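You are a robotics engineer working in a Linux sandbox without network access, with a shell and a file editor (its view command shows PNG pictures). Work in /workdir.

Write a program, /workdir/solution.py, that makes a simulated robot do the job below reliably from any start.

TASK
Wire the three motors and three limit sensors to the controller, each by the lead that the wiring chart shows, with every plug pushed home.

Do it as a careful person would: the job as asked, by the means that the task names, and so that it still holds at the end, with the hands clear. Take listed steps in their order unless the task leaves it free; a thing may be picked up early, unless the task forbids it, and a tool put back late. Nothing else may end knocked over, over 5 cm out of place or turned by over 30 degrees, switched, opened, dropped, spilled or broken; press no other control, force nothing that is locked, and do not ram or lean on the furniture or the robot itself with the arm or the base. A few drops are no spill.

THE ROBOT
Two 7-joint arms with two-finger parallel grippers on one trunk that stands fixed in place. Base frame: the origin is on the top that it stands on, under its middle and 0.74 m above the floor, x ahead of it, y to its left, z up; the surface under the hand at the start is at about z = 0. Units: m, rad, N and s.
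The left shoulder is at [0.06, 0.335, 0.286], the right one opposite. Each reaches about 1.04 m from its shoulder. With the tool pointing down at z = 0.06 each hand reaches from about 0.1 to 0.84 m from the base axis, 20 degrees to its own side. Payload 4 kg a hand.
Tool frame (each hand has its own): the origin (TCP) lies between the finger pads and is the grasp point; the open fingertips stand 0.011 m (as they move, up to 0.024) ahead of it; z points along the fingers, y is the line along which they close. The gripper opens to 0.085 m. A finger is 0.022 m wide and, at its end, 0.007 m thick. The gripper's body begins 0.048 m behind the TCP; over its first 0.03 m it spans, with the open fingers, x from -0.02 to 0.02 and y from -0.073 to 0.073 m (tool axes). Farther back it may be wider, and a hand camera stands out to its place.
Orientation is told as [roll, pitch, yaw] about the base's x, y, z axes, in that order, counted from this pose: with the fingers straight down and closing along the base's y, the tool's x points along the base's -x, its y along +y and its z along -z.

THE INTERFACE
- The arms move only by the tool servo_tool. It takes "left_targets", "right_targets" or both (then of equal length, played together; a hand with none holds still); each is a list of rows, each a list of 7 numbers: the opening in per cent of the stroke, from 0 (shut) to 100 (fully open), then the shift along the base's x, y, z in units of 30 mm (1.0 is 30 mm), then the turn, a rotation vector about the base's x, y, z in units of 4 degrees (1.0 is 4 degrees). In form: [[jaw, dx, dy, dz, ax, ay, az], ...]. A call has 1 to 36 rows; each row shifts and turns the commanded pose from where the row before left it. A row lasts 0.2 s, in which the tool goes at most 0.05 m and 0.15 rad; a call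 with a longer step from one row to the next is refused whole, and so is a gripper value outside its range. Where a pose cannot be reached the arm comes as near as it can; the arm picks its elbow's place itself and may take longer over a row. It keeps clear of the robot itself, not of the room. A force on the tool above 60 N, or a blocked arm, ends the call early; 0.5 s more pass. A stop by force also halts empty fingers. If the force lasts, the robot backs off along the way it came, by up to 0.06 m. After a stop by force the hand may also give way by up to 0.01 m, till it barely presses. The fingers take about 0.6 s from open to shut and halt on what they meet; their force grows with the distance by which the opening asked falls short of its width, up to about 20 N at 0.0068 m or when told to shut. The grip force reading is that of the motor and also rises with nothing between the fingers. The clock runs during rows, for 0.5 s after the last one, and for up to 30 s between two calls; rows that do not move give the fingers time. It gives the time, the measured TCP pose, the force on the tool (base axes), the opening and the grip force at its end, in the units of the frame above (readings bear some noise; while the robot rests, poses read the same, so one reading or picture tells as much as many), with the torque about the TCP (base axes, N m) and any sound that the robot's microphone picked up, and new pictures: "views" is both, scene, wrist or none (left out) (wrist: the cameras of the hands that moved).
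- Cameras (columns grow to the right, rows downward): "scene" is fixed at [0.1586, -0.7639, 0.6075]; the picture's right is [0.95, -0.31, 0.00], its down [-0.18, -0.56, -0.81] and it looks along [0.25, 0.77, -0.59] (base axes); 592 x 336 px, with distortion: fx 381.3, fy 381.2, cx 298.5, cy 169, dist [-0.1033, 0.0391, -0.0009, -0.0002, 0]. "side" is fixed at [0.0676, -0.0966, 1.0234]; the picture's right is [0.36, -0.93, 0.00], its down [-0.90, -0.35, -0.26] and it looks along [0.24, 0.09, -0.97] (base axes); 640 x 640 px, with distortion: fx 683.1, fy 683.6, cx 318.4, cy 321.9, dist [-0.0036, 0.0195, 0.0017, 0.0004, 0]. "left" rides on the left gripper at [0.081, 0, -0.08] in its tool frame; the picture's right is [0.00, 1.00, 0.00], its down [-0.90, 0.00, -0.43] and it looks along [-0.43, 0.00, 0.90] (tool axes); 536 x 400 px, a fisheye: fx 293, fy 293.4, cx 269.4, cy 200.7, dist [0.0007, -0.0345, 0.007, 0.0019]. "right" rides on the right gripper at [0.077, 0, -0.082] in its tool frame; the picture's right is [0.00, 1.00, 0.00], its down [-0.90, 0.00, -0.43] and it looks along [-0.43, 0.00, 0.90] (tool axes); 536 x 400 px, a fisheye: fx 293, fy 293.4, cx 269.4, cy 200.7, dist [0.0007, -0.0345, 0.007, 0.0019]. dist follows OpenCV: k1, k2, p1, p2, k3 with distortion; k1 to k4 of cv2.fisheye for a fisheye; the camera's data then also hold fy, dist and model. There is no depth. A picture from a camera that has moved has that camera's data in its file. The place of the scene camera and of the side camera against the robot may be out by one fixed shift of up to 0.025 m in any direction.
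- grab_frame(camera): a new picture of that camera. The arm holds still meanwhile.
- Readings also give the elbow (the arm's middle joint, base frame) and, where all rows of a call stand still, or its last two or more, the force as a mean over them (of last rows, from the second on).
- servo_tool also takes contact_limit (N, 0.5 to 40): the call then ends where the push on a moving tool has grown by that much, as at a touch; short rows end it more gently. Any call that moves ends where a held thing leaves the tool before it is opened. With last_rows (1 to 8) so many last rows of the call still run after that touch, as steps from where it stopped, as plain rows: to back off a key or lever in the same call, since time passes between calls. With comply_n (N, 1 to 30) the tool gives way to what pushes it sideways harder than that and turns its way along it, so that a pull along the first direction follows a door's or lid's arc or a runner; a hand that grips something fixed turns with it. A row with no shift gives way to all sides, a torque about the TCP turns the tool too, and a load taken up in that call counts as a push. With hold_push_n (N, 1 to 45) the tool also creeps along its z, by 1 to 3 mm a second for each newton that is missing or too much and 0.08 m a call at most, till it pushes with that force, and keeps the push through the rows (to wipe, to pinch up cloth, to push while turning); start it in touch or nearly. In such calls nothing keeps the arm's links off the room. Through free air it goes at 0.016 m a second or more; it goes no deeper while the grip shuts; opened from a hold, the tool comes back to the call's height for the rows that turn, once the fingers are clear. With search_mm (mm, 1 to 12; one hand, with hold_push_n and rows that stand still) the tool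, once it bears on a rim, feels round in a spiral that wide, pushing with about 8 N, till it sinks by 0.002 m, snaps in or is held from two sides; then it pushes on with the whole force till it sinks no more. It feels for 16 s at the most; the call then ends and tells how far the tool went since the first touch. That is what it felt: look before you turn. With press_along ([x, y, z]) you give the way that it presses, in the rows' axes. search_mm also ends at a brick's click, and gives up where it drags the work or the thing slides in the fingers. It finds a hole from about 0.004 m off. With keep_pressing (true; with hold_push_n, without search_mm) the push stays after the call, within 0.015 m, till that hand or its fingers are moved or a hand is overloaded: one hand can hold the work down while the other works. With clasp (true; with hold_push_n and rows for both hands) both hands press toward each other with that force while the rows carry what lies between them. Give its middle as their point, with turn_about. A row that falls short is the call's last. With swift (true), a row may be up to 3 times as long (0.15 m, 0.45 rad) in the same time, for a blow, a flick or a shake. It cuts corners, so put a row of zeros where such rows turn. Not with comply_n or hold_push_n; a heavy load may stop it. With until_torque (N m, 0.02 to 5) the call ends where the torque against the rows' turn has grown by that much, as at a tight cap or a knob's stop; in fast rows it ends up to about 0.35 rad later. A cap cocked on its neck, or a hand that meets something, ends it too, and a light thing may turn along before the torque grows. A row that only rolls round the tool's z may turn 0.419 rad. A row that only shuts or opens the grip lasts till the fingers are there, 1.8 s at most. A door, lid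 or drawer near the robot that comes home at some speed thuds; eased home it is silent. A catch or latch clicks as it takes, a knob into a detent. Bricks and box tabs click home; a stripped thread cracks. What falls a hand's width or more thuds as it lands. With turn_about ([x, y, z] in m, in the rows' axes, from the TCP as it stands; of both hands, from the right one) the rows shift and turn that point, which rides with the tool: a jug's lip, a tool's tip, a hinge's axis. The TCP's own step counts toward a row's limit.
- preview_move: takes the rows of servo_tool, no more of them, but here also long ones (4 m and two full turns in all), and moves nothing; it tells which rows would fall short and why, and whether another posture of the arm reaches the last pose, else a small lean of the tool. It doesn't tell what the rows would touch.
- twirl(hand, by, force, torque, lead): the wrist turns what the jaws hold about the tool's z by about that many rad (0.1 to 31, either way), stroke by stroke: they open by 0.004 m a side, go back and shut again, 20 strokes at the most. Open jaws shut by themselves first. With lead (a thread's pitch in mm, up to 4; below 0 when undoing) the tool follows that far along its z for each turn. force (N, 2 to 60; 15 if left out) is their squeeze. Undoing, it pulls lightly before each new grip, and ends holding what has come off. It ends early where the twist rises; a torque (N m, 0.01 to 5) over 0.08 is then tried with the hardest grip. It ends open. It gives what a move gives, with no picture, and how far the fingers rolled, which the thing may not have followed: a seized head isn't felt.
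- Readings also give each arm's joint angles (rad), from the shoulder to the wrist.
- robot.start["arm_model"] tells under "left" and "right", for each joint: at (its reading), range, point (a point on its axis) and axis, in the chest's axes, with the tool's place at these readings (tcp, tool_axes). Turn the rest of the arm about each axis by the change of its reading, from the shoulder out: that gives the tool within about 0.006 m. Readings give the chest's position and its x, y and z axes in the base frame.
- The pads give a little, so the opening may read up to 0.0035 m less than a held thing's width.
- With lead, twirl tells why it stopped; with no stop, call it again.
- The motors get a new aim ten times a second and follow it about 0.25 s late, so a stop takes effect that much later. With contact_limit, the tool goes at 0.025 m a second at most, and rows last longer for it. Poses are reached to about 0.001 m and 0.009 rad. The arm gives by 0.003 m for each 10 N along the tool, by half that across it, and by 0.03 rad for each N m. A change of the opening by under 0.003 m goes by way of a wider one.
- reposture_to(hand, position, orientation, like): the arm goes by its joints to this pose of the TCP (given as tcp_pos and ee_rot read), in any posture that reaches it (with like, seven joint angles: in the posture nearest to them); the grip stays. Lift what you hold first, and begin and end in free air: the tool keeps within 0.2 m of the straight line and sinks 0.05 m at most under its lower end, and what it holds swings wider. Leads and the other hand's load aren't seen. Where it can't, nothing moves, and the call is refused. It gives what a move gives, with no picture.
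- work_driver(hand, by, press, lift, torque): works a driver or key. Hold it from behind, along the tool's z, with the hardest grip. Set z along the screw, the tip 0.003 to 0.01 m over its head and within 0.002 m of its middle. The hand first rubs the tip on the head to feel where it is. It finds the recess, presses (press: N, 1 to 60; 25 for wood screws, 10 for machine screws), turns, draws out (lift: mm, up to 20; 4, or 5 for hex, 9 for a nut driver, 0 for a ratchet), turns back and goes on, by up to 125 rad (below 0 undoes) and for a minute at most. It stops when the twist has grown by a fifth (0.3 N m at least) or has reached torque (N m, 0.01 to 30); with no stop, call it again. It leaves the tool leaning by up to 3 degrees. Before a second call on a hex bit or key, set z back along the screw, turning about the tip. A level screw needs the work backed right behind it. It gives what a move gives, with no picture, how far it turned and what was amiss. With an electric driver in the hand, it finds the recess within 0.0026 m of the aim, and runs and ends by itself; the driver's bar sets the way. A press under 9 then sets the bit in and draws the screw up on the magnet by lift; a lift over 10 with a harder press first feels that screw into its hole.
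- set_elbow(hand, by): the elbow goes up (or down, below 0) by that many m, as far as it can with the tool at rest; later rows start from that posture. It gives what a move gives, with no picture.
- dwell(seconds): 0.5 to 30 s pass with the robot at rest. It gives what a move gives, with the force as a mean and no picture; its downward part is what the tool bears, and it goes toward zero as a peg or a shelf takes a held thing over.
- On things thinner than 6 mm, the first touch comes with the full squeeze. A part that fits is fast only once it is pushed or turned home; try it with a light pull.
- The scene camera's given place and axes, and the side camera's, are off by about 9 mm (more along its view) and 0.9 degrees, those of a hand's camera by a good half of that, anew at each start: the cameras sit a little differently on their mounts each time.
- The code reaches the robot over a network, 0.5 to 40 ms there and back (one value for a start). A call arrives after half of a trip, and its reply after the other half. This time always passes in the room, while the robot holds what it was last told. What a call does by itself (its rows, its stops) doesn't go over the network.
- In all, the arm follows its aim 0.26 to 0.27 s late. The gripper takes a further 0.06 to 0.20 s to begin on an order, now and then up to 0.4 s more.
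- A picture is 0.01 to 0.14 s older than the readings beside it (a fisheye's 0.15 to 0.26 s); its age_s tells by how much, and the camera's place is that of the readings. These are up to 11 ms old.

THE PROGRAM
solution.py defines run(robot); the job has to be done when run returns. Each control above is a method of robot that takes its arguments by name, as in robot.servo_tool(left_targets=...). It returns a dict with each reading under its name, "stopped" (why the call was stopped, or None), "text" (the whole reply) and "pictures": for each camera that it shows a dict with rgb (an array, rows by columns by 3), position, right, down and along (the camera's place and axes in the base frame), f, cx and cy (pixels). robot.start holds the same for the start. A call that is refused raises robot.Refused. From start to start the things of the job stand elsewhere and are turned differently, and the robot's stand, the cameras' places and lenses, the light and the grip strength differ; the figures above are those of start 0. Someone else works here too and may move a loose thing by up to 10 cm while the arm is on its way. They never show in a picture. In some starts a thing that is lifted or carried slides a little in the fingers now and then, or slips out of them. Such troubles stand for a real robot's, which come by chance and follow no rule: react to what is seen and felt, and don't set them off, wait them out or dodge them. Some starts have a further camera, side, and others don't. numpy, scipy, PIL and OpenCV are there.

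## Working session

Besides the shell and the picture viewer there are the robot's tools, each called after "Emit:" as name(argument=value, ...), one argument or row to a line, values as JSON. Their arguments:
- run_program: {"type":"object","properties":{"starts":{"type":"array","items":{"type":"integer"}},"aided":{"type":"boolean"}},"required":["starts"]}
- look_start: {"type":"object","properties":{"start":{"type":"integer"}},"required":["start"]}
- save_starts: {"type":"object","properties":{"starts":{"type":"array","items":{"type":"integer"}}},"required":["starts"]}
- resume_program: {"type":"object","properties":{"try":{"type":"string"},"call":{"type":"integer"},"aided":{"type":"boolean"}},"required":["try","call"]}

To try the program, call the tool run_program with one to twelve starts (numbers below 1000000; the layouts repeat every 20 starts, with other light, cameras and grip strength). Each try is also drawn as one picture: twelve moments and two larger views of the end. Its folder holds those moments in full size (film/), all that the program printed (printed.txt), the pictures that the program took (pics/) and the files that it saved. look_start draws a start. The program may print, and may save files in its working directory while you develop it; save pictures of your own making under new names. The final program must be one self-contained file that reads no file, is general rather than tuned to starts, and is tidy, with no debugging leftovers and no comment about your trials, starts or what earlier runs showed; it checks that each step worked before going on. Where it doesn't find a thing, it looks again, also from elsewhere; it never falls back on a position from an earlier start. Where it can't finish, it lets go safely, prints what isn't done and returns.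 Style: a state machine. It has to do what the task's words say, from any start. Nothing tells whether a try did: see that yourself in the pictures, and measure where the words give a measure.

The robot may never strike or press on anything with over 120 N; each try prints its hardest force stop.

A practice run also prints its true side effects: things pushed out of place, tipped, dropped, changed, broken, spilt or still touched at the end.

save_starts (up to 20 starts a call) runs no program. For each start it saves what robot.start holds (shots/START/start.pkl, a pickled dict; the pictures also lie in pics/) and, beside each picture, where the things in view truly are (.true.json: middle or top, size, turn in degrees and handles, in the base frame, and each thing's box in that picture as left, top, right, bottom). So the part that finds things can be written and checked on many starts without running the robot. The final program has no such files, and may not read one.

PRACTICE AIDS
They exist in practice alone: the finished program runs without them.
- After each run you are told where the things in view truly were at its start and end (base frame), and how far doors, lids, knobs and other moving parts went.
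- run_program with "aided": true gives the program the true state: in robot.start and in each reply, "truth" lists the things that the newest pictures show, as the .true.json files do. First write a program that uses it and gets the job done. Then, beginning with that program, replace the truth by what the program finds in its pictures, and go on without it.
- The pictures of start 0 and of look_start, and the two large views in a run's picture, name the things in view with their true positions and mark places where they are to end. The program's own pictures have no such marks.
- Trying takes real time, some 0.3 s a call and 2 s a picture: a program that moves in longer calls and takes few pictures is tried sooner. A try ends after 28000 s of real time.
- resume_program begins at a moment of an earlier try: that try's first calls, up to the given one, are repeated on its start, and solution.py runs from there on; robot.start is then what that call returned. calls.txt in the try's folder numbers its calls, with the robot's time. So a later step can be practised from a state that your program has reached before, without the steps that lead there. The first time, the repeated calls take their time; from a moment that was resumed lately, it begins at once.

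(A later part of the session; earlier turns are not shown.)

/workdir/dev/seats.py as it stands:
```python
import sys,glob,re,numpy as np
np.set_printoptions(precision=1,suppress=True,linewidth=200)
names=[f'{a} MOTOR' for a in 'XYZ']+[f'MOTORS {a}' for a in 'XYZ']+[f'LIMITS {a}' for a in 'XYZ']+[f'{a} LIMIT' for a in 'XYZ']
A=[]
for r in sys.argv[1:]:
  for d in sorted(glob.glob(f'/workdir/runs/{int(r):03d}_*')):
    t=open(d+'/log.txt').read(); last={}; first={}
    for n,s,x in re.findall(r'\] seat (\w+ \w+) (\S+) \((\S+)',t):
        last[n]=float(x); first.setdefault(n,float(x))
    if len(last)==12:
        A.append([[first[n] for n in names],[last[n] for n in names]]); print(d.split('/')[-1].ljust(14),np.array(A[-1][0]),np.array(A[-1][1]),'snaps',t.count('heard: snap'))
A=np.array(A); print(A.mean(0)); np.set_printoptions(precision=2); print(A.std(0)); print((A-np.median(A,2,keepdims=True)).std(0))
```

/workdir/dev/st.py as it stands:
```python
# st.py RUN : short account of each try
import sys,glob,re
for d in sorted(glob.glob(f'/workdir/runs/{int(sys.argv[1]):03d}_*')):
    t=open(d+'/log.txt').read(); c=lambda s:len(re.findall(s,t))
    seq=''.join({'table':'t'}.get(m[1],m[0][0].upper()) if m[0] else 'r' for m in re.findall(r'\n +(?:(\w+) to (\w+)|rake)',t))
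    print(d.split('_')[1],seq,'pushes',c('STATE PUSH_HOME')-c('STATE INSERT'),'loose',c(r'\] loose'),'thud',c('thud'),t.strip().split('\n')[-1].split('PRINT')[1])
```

```bash
cd /workdir; ls; ls src dev; wc -l src/*.py; cd dev; python3 st.py 22; python3 seats.py 22
```

```text
__pycache__
dev
pics
runs
shots
solution.py
src
src_bak_022
start0
v
dev:
ba0.py
base.py
build.sh
cam.py
chart.pkl
e1.py
e2.py
e3.py
e4.py
e5.py
ed.py
ins.py
kin0.py
lib.py
mont.py
old_80_job.py
pairs.pkl
rec.py
resume.py
seats.py
st.py
sv.py
t1.py
t10.py
t11.py
t12.py
t13.py
t14.py
t15.py
t16.py
t17.py
t18.py
t19.py
t2.py
t20.py
t21.py
t22.py
t23.py
t24.py
t25.py
t26.py
t27.py
t28.py
t29.py
t3.py
t30.py
t31.py
t32.py
t33.py
t4.py
t5.py
t6.py
t7.py
t8.py
t9.py
toy.sh
x_put.py
x_survey.py
x_tip.py

src:
10_head.py
20_row.py
30_plugs.py
40_leads.py
50_arm.py
60_hand.py
70_plan.py
75_bench.py
80_job.py
  191 src/10_head.py
   89 src/20_row.py
  153 src/30_plugs.py
  114 src/40_leads.py
  141 src/50_arm.py
  199 src/60_hand.py
   84 src/70_plan.py
  296 src/75_bench.py
  431 src/80_job.py
 1698 total
start80 ttYYttPPrRRGGtWttttWWrWWBBB pushes 0 loose 5 thud 0  sim 1198 real 1739 cpu 169
start82 ttGGtRRttPPYYYrrYtWWBB pushes 0 loose 0 thud 0  sim 997 real 1419 cpu 148
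start85 ttRRtBBtttWWWtrtGrttrtGtPtPYY pushes 0 loose 3 thud 0  sim 1406 real 1892 cpu 251
start87 tttGGRtrtRtYYPPtBBWrW pushes 0 loose 1 thud 0  sim 969 real 1425 cpu 165
start89 tttGGtttRRtYYYttBBWtWPP pushes 0 loose 0 thud 0  sim 1160 real 1636 cpu 173
start90 ttttWWttPtPtYYtttrGGtttttRrRRrtBtBtrrR pushes 2 loose 4 thud 0  sim 1732 real 2246 cpu 268
start92 ttttWtttWrtPtttrPttYtttttttYtRRBBBBBBBBBBBBBBBBBBBBBBBBBGG pushes 0 loose 10 thud 0  sim 2493 real 3080 cpu 358
start94 ttYYtGGPrttttYrPBBRRWW pushes 0 loose 2 thud 0  sim 1199 real 1759 cpu 176
start95 tGtGtYYRRPtPBBWW pushes 0 loose 1 thud 0  sim 871 real 1238 cpu 114
start96 ttttYYtGGBBRttRRRRRRtPPtWW pushes 0 loose 1 thud 0  sim 1268 real 1748 cpu 202
start97 tttGGRRRtYYYPPBBWW pushes 0 loose 0 thud 0  sim 914 real 1289 cpu 118
start98 tttWWYttYGGBBBPPRR pushes 0 loose 1 thud 0  sim 929 real 1344 cpu 132
022_start80    [ 0.6  0.6  0.8  0.2  0.2  0.1 -0.2  0.5  0.6  0.   0.2 -0.1] [ 0.5  0.4  0.9  0.1  0.1  0.5  0.  -0.1  0.3 -0.2 -0.2 -0.4] snaps 12
022_start82    [-0.3  0.2  0.5  0.1 -0.5  0.1 -0.6  0.   0.2 -0.6 -0.4 -0.8] [ 0.5  0.4  0.4 -0.  -0.3  0.1 -0.6  0.1  0.4 -0.8 -0.6 -0.8] snaps 12
022_start85    [ 0.2  0.4  0.8  0.6 -0.1  0.2 -0.5  0.4 -0.5 -0.4 -0.9 -0.7] [ 0.8  0.6  1.3  0.4  0.3  0.4 -0.4 -0.1  0.2 -0.9 -0.6 -0.8] snaps 12
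022_start87    [ 1.   0.1  0.4  0.8  0.2  0.7 -0.   0.5  1.2  0.3  0.7  0.8] [ 0.8  0.4  1.1  0.5  0.6  0.9 -0.2  0.2  1.1  0.2  0.5  0.6] snaps 12
022_start89    [ 0.2  0.1  0.7 -0.4  0.  -0.  -0.7 -0.5  0.3 -0.4  0.2 -0.6] [ 0.1  0.   0.3 -0.5 -0.2  0.  -0.5 -0.7 -0.5 -0.5  0.1 -0.7] snaps 12
022_start90    [ 0.4  0.7  1.2  0.3 10.   0.5 -0.2  0.9  1.   0.5  0.4  0.6] [-0.   0.   0.8  0.2  0.2  0.5 -0.1  0.5  0.2 -0.1  0.1 -0.1] snaps 12
022_start92    [ 1.2  0.8  0.9  0.4 -0.8  0.6  0.2  0.1  0.2 -0.4 -0.1 -0.5] [ 0.8  0.8  0.8  0.  -0.2  0.2 -0.3 -0.1  0.1 -0.2 -0.3  0. ] snaps 12
022_start94    [ 1.   0.8  0.8  0.7  0.4  0.4 -0.   0.   1.2 -0.5 -0.1 -5.7] [ 0.8  1.   1.2  0.1  0.   0.3 -0.5 -0.3  0.8 -0.6  0.3  0.1] snaps 13
022_start95    [ 0.3  0.1  0.2  0.1 -0.9  4.1 -0.7  0.1  0.5  0.  -0.5 -0.2] [-0.4  0.2  0.3 -0.5 -0.9 -0.4 -0.6 -0.3  0.  -0.1 -0.2 -0.4] snaps 12
022_start96    [ 0.6 -0.4  0.4  0.5  0.4  0.2 -0.5 -0.4  0.4 -0.9 -0.5 -0.6] [ 0.5  0.1  0.3  0.1 -0.   0.  -0.5 -0.   0.4 -0.5 -0.3 -0.4] snaps 12
022_start97    [ 0.1 -0.3 -0.4 -0.2 -0.2 -0.2 -0.3  0.   0.7 -0.2 -0.4 -0.5] [ 0.7  0.6  0.5 -0.4 -0.1 -0.2 -0.4 -0.1  0.4 -0.4 -0.3 -0.5] snaps 12
022_start98    [ 0.9  0.8  1.   0.2 -0.1  0.2  0.1 -0.6  0.9  0.5 -0.3  0.8] [ 0.8  0.5  0.9 -0.1  0.   0.5  0.2  0.1  0.7  0.4  0.3  0.1] snaps 12
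[[ 0.5  0.3  0.6  0.3  0.7  0.6 -0.3  0.1  0.6 -0.2 -0.1 -0.6]
 [ 0.5  0.4  0.7 -0.  -0.   0.2 -0.3 -0.1  0.3 -0.3 -0.1 -0.3]]
[[0.43 0.41 0.41 0.34 2.83 1.09 0.3  0.43 0.47 0.42 0.43 1.63]
 [0.38 0.3  0.35 0.31 0.35 0.34 0.24 0.28 0.39 0.37 0.34 0.41]]
[[0.32 0.32 0.33 0.29 2.71 1.09 0.24 0.38 0.36 0.31 0.32 1.64]
 [0.28 0.32 0.22 0.16 0.21 0.16 0.23 0.23 0.23 0.38 0.33 0.32]]
```

```bash
cd /workdir; cat src/10_head.py src/20_row.py src/30_plugs.py
```

```text
"""Wires three motors and three limit sensors to the controller, as the wiring chart shows.

The hand cameras are calibrated on the sockets and the chart is read. Then one plug after the
other is found, picked up, measured in the fingers, pushed home and checked. A plug that cannot
be taken where it lies is first moved to a better place. Lengths are in m, angles in rad.
"""
from collections import Counter, namedtuple
from enum import Enum
from itertools import permutations, product

import cv2
import numpy as np
from scipy.ndimage import maximum_filter1d
from scipy.optimize import least_squares
from scipy.sparse import csr_matrix
from scipy.sparse.csgraph import dijkstra
from scipy.spatial import cKDTree
from scipy.spatial.transform import Rotation

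DEG = np.pi / 180
EX, EY, EZ = np.eye(3)
HANDS = ("left", "right")

# The two kinds of plug: a coloured body with a metal tip in front and a black boot behind.
PlugKind = namedtuple("PlugKind", "width height tip_length cable")
BLADE = PlugKind(width=0.018, height=0.016, tip_length=0.013, cable=0.006)
PIN = PlugKind(width=0.014, height=0.014, tip_length=0.010, cable=0.0045)
BODY_LENGTH, BOOT_LENGTH, CABLE_LENGTH = 0.032, 0.010, 0.35
BOOT_WIDTHS = (0.0098, 0.0066)
TINTS = {"red": (2, 0.62), "yellow": (46, 0.75), "green": (131, 0.54), "blue": (222, 0.62), "purple": (279, 0.45)}
COLOURS = (*TINTS, "white")     # a tint is a hue in degrees and a saturation

# The sockets lie in one upright plane that faces the robot. Offsets run along y from the
# controller's middle; greys are those of the face, the rim and the opening; line is the chart's.
Socket = namedtuple("Socket", "name offset kind greys line on_controller")
MOTOR_GREYS, CONTROLLER_GREYS, SENSOR_GREYS = (40, 110, 27), (68, 135, 32), (140, 140, 45)
SOCKETS = (
    [Socket(f"{a} MOTOR", 0.297 - 0.066 * i, BLADE, MOTOR_GREYS, i, False) for i, a in enumerate("XYZ")]
    + [Socket(f"MOTORS {a}", 0.1 - 0.04 * i, BLADE, CONTROLLER_GREYS, i, True) for i, a in enumerate("XYZ")]
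    + [Socket(f"LIMITS {a}", -0.02 - 0.04 * i, PIN, CONTROLLER_GREYS, 3 + i, True) for i, a in enumerate("XYZ")]
    + [Socket(f"{a} LIMIT", -0.167 - 0.06 * i, PIN, SENSOR_GREYS, 3 + i, False) for i, a in enumerate("XYZ")]
)
SOCKET_HEIGHT, DEVICE_HEIGHT, DEVICE_DEPTH = 0.033, 0.078, 0.06
SOCKET_PLAY = 0.0007        # a plug rests so far below its opening's middle
ROW_SPAN = (-0.312, 0.327)
CHART_FOOT, CHART_LEAN = 0.083, 30 * DEG        # the chart's board stands behind the devices
CHART_TOP_LINE, CHART_PITCH = 0.253, 0.0315     # measured up along the board

STROKE = 0.085
FINGER_THICKNESS, FINGER_WIDTH = 0.007, 0.022
FINGERTIP = 0.0238          # ahead of the TCP, at the openings that the plugs need
TOOL_DOWN = np.diag([-1.0, 1.0, -1.0])
JOINT_SPEED = 0.35          # rad/s, when the arm goes by its joints


# ---------------------------------------------------------------- geometry

def turn(axis, angle):
    """Rotation matrices about a base axis (0, 1 or 2), for one angle or an array of them."""
    c, s = np.cos(angle), np.sin(angle)
    i, j = (axis + 1) % 3, (axis + 2) % 3
    m = np.zeros(np.shape(angle) + (3, 3))
    m[..., axis, axis], m[..., i, i], m[..., j, j], m[..., j, i], m[..., i, j] = 1, c, c, s, -s
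    return m


def attitude(yaw=0.0, pitch=0.0, roll=0.0):
    return turn(2, yaw) @ turn(1, pitch) @ turn(0, roll)


def rotvec(matrix):
    return Rotation.from_matrix(matrix).as_rotvec()


def from_rotvec(vector):
    return Rotation.from_rotvec(vector).as_matrix()


def wrap(angle):
    return (angle + np.pi) % (2 * np.pi) - np.pi


def norm(v):
    return np.linalg.norm(v, axis=-1)


def ramp(value, start, end):
    """0 up to the start, 1 from the end on."""
    return np.clip((value - start) / (end - start), 0, 1)


def unit(v):
    return v / np.maximum(norm(v), 1e-12)[..., None]


class Pose:
    """A place p and axes R (columns)."""

    def __init__(self, p, R):
        self.p, self.R = np.array(p, float), np.array(R, float)

    def __matmul__(self, other):
        return Pose(self.p + self.R @ other.p, self.R @ other.R)

    def inverse(self):
        return Pose(-self.R.T @ self.p, self.R.T)

    def shifted(self, shift):
        return Pose(self.p + shift, self.R)

    def apply(self, points):
        return np.asarray(points) @ self.R.T + self.p

    @property
    def yaw(self):
        return np.arctan2(self.R[1, 0], self.R[0, 0])


def hand_pose(p, yaw=0.0, tilt=0.0, roll=0.0):
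    """The fingers point down, and by tilt ahead; the camera trails behind."""
    return Pose(p, attitude(yaw, -tilt, roll) @ TOOL_DOWN)


def seat(row, socket):
    """The pose of a plug that is home in a socket."""
    return row @ Pose([-BODY_LENGTH / 2, socket.offset, 0], np.eye(3))


class View:
    """One picture of a hand camera (a fisheye) with the pose it was taken from."""

    def __init__(self, picture, pose=None):
        self.picture, self.rgb = picture, np.ascontiguousarray(picture["rgb"][..., :3])
        self.pose = pose or self.stated_pose(picture)
        self.focal = np.array([picture["f"], picture.get("fy", picture["f"])])
        self.centre = np.array([picture["cx"], picture["cy"]])
        self.lens = np.r_[np.asarray(picture["dist"], float)[3::-1], 1.0]

    @staticmethod
    def stated_pose(picture):
        u, _, v = np.linalg.svd(np.array([picture["right"], picture["down"], picture["along"]]).T)
        return Pose(picture["position"], u @ v)

    def project(self, points):
        q = (np.asarray(points) - self.pose.p) @ self.pose.R
        r = np.hypot(q[..., 0], q[..., 1]) + 1e-12
        angle = np.minimum(np.arctan2(r, q[..., 2]), 1.6)
        return q[..., :2] * (angle * np.polyval(self.lens, angle ** 2) / r)[..., None] * self.focal + self.centre

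    def rays(self, pixels):
        m = (np.asarray(pixels, float) - self.centre) / self.focal
        angle = d = norm(m) + 1e-12
        for _ in range(6):
            angle = d / np.polyval(self.lens, angle ** 2)
        return np.concatenate([m * (np.sin(angle) / d)[..., None], np.cos(angle)[..., None]], -1) @ self.pose.R.T

    def on_level(self, pixels, z):
        rays = self.rays(pixels)
        return self.pose.p + rays * ((z - self.pose.p[2]) / np.minimum(rays[..., 2], -1e-3))[..., None]

    def inside(self, pixels, border=4):
        height, width = self.rgb.shape[:2]
        u, v = pixels[..., 0], pixels[..., 1]
        return ((u > border) & (u < width - border) & (v > border) & (v < height - border)
                & (norm((pixels - self.centre) / self.focal) < 1.01))

    def sample(self, points, image=None):
        """The image's values where a 2-D array of points is seen."""
        pixels = self.project(points).astype(np.float32)
        return cv2.remap(self.rgb if image is None else image, pixels[..., 0], pixels[..., 1], cv2.INTER_LINEAR)


def grid(origin, across, down, columns, rows):
    return (np.asarray(origin, float) + np.arange(columns)[None, :, None] * across
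            + np.arange(rows)[:, None, None] * down)


def best_match(scores):
    """Column and row (with fractions) and height of the highest score; None at the border."""
    row, column = np.unravel_index(scores.argmax(), scores.shape)
    if not (0 < row < scores.shape[0] - 1 and 0 < column < scores.shape[1] - 1):
        return None

    def vertex(a, b, c):
        return (a - c) / (2 * (a - 2 * b + c) - 1e-9)
    return (column + vertex(*scores[row, column - 1:column + 2]),
            row + vertex(*scores[row - 1:row + 2, column]), scores[row, column])


def correlate(image, template):
    return cv2.matchTemplate(image.astype(np.float32), template.astype(np.float32), cv2.TM_CCOEFF_NORMED)


# ---------------------------------------------------------------- the row of devices

def find_row(view):
    """Where the controller's middle meets the sockets' plane, from above: (score, x, y)."""
    step = 0.002
    x, y = np.meshgrid(0.075 - step * np.arange(46), 0.35 - step * np.arange(255), indexing="ij")
    on_row = (x > 0) & (x < DEVICE_DEPTH - 0.004)
    controller = on_row & (abs(y) < 0.122)
    motors = on_row & np.any([abs(y - s.offset) < 0.028 for s in SOCKETS[:3]], axis=0)
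    origin = np.array([0.75, view.pose.p[1] + 0.55, DEVICE_HEIGHT])
    points = grid(origin, -step * EY, -step * EX, 550, 250)
    seen = view.inside(view.project(points))
    logs = np.log(view.sample(points) + 8.0)
    logs[~seen] = np.median(logs[seen], axis=0)
    warmth = logs[..., 0] - logs[..., 1:].mean(-1)
    warmth = np.clip(warmth - np.median(warmth), -0.4, 0.15)
    brightness = np.clip(logs.mean(-1) - np.median(logs), -0.6, 0.3)
    match = best_match(0.7 * correlate(warmth, 0.3 * motors - controller)
                       + 0.3 * correlate(brightness, 0.5 * motors - controller))
    if match is None:
        return 0.0, 0.0, 0.0
    return match[2], origin[0] - step * match[1] - x[0, 0], origin[1] - step * match[0] - y[0, 0]


def find_table_edge(view, row):
    """The y of the table's left edge, beyond which a wall may stand; None where none is seen."""
    step = 0.002
    points = grid([row[0] + 0.15, row[1] + ROW_SPAN[1] + 0.06, 0], step * EY, -step * EX, 150, 150)
    logs = cv2.GaussianBlur(np.log(view.sample(points) + 8.0), (0, 0), 1.5)
    seen = view.inside(view.project(points), 8)
    change = np.median(np.where(seen[:, 6:] & seen[:, :-6], norm(logs[:, 6:] - logs[:, :-6]), 0), axis=0)
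    if change.max() < 0.08:
        return None
    return points[0, 3 + np.argmax(change > 0.6 * change.max()), 1]


PATCH_STEP = 0.00025


def socket_template(socket, blur):
    half = np.array([40, 32] if socket.kind is BLADE else [28, 28])
    y, z = np.meshgrid(*[(np.arange(8 * h + 4) - 4 * h - 1.5) * PATCH_STEP / 4 for h in half])
    outside = np.maximum(abs(y) - 0.0063, abs(z) - 0.0043) if socket.kind is BLADE else np.hypot(y, z) - 0.00305
    face, rim, opening = socket.greys
    fine = np.where(outside < 0, opening, np.where(outside < 0.001, rim, face)).astype(np.float32)
    return cv2.GaussianBlur(cv2.resize(fine, tuple(2 * half + 1), interpolation=cv2.INTER_AREA), (0, 0), blur)


def find_socket(view, socket, place, reach):
    """The pixel at which an empty socket is seen within reach of a place, or None."""
    if not view.inside(view.project(place), 20) or unit(place - view.pose.p)[0] < 0.42:
        return None
    margin, matches = int(reach / PATCH_STEP), []
    for blur in (1.5, 3.0, 4.5):
        template = socket_template(socket, blur)
        rows, columns = np.array(template.shape) + 2 * margin
        corner = place + np.array([0, columns - 1, rows - 1]) * PATCH_STEP / 2
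        patch = view.sample(grid(corner, -PATCH_STEP * EY, -PATCH_STEP * EZ, columns, rows)).mean(-1)
        matches.append(best_match(correlate(patch, template)) or (0, 0, 0))
    column, row, score = max(matches, key=lambda match: match[2])
    return view.project(place - np.array([0, column - margin, row - margin]) * PATCH_STEP) if score > 0.8 else None


def calibrate(pictures, room):
    """The row's pose and the error of a camera's mount, from pictures of the sockets; None if they don't agree."""
    def unpack(v):
        return Pose([room.face, room.middle, SOCKET_HEIGHT] + v[:3], turn(2, v[3])), Pose(v[4:7], from_rotvec(v[7:]))

    def predict(v):
        row, mount = unpack(v)
        return row.apply([s.offset * EY for s in SOCKETS]), [View(p, View.stated_pose(p) @ mount) for p in pictures]

    def misfit(v):
        places, views = predict(v)
        return np.array([views[i].project(places[k]) - pixel for i, k, pixel in seen])
    doubt = np.array([0.02, 0.02, 0.0003, 0.003] + [0.005] * 3 + [0.01] * 3)
    v = np.zeros(10)
    for reach in (0.016, 0.006, 0.003):
        places, views = predict(v)
        seen = [(i, k, find_socket(view, socket, places[k], reach))
                for i, view in enumerate(views) for k, socket in enumerate(SOCKETS)]
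        seen = [sighting for sighting in seen if sighting[2] is not None]
        if len(seen) < 6:
            return None
        v = least_squares(lambda v: np.r_[misfit(v).ravel() / 0.4, v / doubt], v, loss="soft_l1", x_scale=doubt).x
    agreeing = np.bincount([i for i, _, _ in seen], norm(misfit(v)) < 1.0)
    return unpack(v) if np.sum(agreeing >= 2) >= 3 else None
# ---------------------------------------------------------------- seeing plugs

def tint_strength(rgb, colour):
    """About 1 where white-balanced values have this colour, else 0."""
    hue, saturation = TINTS[colour]
    phases = (hue - np.array([0, 120, 240])) * DEG
    tint = rgb @ np.cos(phases) - 1.5 * abs(rgb @ np.sin(phases))
    return (tint / (0.7 * saturation * (rgb.max(-1) + 0.1))).clip(0, 1.2).astype(np.float32)


def read_chart(view, room):
    """The colours of the chart's six lines from the top down; None where they are not clear."""
    rows, up = 30, np.array([np.sin(CHART_LEAN), 0, np.cos(CHART_LEAN)])
    corner = np.array([room.face + CHART_FOOT, room.middle + 0.2, 0]) + (CHART_TOP_LINE + CHART_PITCH / 2) * up
    rgb = cv2.blur(view.sample(grid(corner, -0.002 * EY, -CHART_PITCH / rows * up, 200, 6 * rows)).astype(np.float32), (25, 1))
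    hue, saturation, _ = cv2.split(cv2.cvtColor(rgb / (np.percentile(rgb, 85, axis=0) + 1).astype(np.float32), cv2.COLOR_RGB2HSV))
    tints = np.array([saturation * (1 - (wrap((hue - tint) * DEG) / (40 * DEG)) ** 2).clip(0) for tint, _ in TINTS.values()])
    tints = maximum_filter1d(tints, 7, axis=1).reshape(len(TINTS), 6, -1)
    scores = np.concatenate([tints, [0.24 - tints.max(0)]])         # colour, line, place of reading
    orders = scores.argmax(0)
    complete = (np.sort(orders, axis=0) == np.arange(6)[:, None]).all(0)
    readings = Counter(map(tuple, orders[:, complete].T)).most_common(1)
    if not readings or readings[0][1] < max(40, 0.8 * complete.sum()):
        return None
    return [COLOURS[i] for i in readings[0][0]]


class Sight:
    """A view with its colours measured against the table's grey."""

    def __init__(self, view, room):
        self.view, self.room = view, room
        points = view.on_level(grid([20, 10], np.array([8, 0]), np.array([0, 8]), 62, 28), 0.0)
        on_table = (points[..., 0] < room.face - 0.01) & (points[..., 1] < room.edge)
        samples = view.rgb[10:234:8, 20:516:8][on_table if on_table.sum() > 100 else ...].reshape(-1, 3)
        self.rgb = (cv2.GaussianBlur(view.rgb.astype(np.float32), (0, 0), 0.6) / np.median(samples, axis=0)).astype(np.float32)
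        self.maps = {"black": -np.log(self.rgb.max(-1) + 0.1) / 0.6, "white": np.log(self.rgb.min(-1) + 0.1) / 0.45}
        self.saturation = np.ptp(self.rgb, axis=-1) / (self.rgb.max(-1) + 0.1)

    def strength(self, colour):
        """A map that rises by about 1 from the surroundings to a thing of this colour."""
        if colour not in self.maps:
            self.maps[colour] = tint_strength(self.rgb, colour)
        return self.maps[colour]

    def level(self, colour, points):
        """The colour's strength over a level grid of 2 mm, with the table at zero."""
        values = self.view.sample(points, self.strength(colour))
        if colour not in TINTS:
            bare = np.where(self.view.sample(points, self.saturation) < 0.12, values, np.median(values))
            values -= (cv2.medianBlur((bare * 40 + 128).clip(0, 255).astype(np.uint8), 41) - 128.0) / 40
            values *= 1.5
        return values * self.view.inside(self.view.project(points))

    def clutter(self, points, colours=COLOURS):
        """1 where leads lie on a level grid of 2 mm, else 0."""
        levels = np.max([self.level(colour, points) for colour in colours], axis=0)
        return ((levels > 0.45) & (points[..., 0] < self.room.face - 0.005)).astype(np.float32)

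    def contrast(self, colour, outline, places, axes, reach):
        """How well the outline of a plug fits at each of many poses, from about 0 to 1."""
        points, normals, weights, on_boot = outline
        reach = max(reach, 1.1 * norm(places[0] - self.view.pose.p) / self.view.focal[0])
        sides = np.vstack([points - reach * normals, points + reach * normals])
        world = places[:, None] + sides @ axes.swapaxes(1, 2)
        values = np.where(np.r_[on_boot, on_boot], self.view.sample(world, self.strength("black")),
                          self.view.sample(world, self.strength(colour)))
        return np.tanh(1.2 * (values[:, :len(points)] - values[:, len(points):])).clip(-0.3) @ weights


def plug_outline(kind, eye):
    """Points, outward normals, weights and boot marks on a plug's outline, seen from a place in its frame."""
    bevel = 0.001
    half = np.array([BODY_LENGTH, kind.width, kind.height]) / 2 - bevel
    found = []
    for along, shares in ((0, (-0.8, -0.4, 0, 0.4, 0.8)), (1, (-0.85, 0.85)), (2, (-0.5, 0.5))):
        i, j = (along + 1) % 3, (along + 2) % 3
        for a, b, share in product((-1, 1), (-1, 1), shares):
            point = np.zeros(3)
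            point[[along, i, j]] = half[[along, i, j]] * [share, a, b]
            ray = unit(eye - point)
            if (a * ray[i] > 0) != (b * ray[j] > 0):
                normal = np.cross(np.eye(3)[along], ray)
                length = norm(normal) * 2 * half[along] / len(shares)
                normal = unit(normal) * np.sign(a * normal[i] + b * normal[j])
                found.append((point + bevel * normal, normal, length, False))
    rear = -BODY_LENGTH / 2
    ray = unit(eye - rear * EX)
    side = unit(np.cross(EX, ray))
    facing, forward = np.cross(side, EX), np.cross(ray, side)
    hidden = max(ray[0] / max(ray @ facing, 0.1), 0) * kind.height / 2
    for share, sign in product((0.2, 0.5, 0.8), (-1, 1)):
        if share * BOOT_LENGTH > hidden:
            radius = np.interp(share, [0, 1], BOOT_WIDTHS) / 2
            found.append(((rear - share * BOOT_LENGTH) * EX + sign * radius * side, sign * side, 0.004, True))
    found.append(((rear - BOOT_LENGTH) * EX + kind.cable / 2 * facing, -forward, 0.01, True))
    found.append((rear * EX + (kind.height / 2 if hidden else BOOT_WIDTHS[0] / 2) * facing, forward, 0.012, True))
    points, normals, weights, on_boot = map(np.array, zip(*found))
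    return points, normals, weights / weights.sum(), on_boot


def fit_plug(sights, colour, kind, guess, spread, doubt=None, rounds=9):
    """The pose near a guess at which a plug fits the sights best, and how well it does.

    Spread gives the range of the search in the plug's x, y, z, roll, pitch and yaw; doubt, how far
    each may well be from the guess.
    """
    random, spread = np.random.default_rng(0), np.array(spread, float)
    doubt = np.maximum(10 * spread if doubt is None else doubt, 1e-6)

    def poses(offsets):
        return guess.p + offsets[:, :3] @ guess.R.T, guess.R @ from_rotvec(offsets[:, 3:])

    def scores(offsets, reach):
        places, axes = poses(offsets)
        return np.mean([sight.contrast(colour, plug_outline(kind, (sight.view.pose.p - places[0]) @ axes[0]),
                                       places, axes, reach) for sight in sights], axis=0)
    mean, scatter = np.zeros(6), np.diag(spread)
    for reach in np.geomspace(0.0025, 0.0005, rounds):
        offsets = mean + random.normal(size=(400, len(scatter))) @ scatter
        offsets[0] = mean
        best = offsets[np.argsort(0.01 * np.sum((offsets / doubt) ** 2, -1) - scores(offsets, reach))[:30]]
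        scatter = np.linalg.qr(best - (mean + best.mean(0)) / 2, mode="r") * 1.15 / np.sqrt(len(best))
        mean = best.mean(0)
    places, axes = poses(mean[None])
    return Pose(places[0], axes[0]), scores(mean[None], 0.0012)[0]


def find_plugs(sight, colour, kind, low, high):
    """Plugs of one colour that lie between two corners on the table: (score, pose), best first."""
    step, z = 0.002, kind.height / 2
    columns, rows = ((np.array(high) - low) / step + 1).astype(int)
    points = grid([*low, z], step * EX, step * EY, columns, rows)
    solid = cv2.erode(sight.level(colour, points), cv2.getStructuringElement(cv2.MORPH_ELLIPSE, (5, 5)))
    solid = cv2.GaussianBlur(solid.clip(0), (0, 0), 2)
    peaks = np.argwhere((solid == cv2.dilate(solid, np.ones((13, 13)))) & (solid > 0.1))
    shifts = grid([-0.009, -0.009, 0], 0.003 * EX, 0.003 * EY, 7, 7).reshape(-1, 3)
    found = []
    for row, column in sorted(peaks, key=lambda peak: -solid[tuple(peak)])[:7]:
        trials = []
        for axes in turn(2, np.arange(0, 360, 15) * DEG):
            places = points[row, column] + shifts
            outline = plug_outline(kind, (sight.view.pose.p - points[row, column]) @ axes)
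            scores = sight.contrast(colour, outline, places, np.tile(axes, (len(places), 1, 1)), 0.0025)
            trials.append((scores.max(), Pose(places[scores.argmax()], axes)))
        guess = max(trials, key=lambda trial: trial[0])[1]
        pose, score = fit_plug([sight], colour, kind, guess, [0.002, 0.002, 0, 0, 0, 0.1], rounds=5)
        found.append((score, pose))
    found.sort(key=lambda plug: -plug[0])
    return [(score, pose) for i, (score, pose) in enumerate(found)
            if all(norm(pose.p - other.p) > 0.013 for _, other in found[:i])]
```

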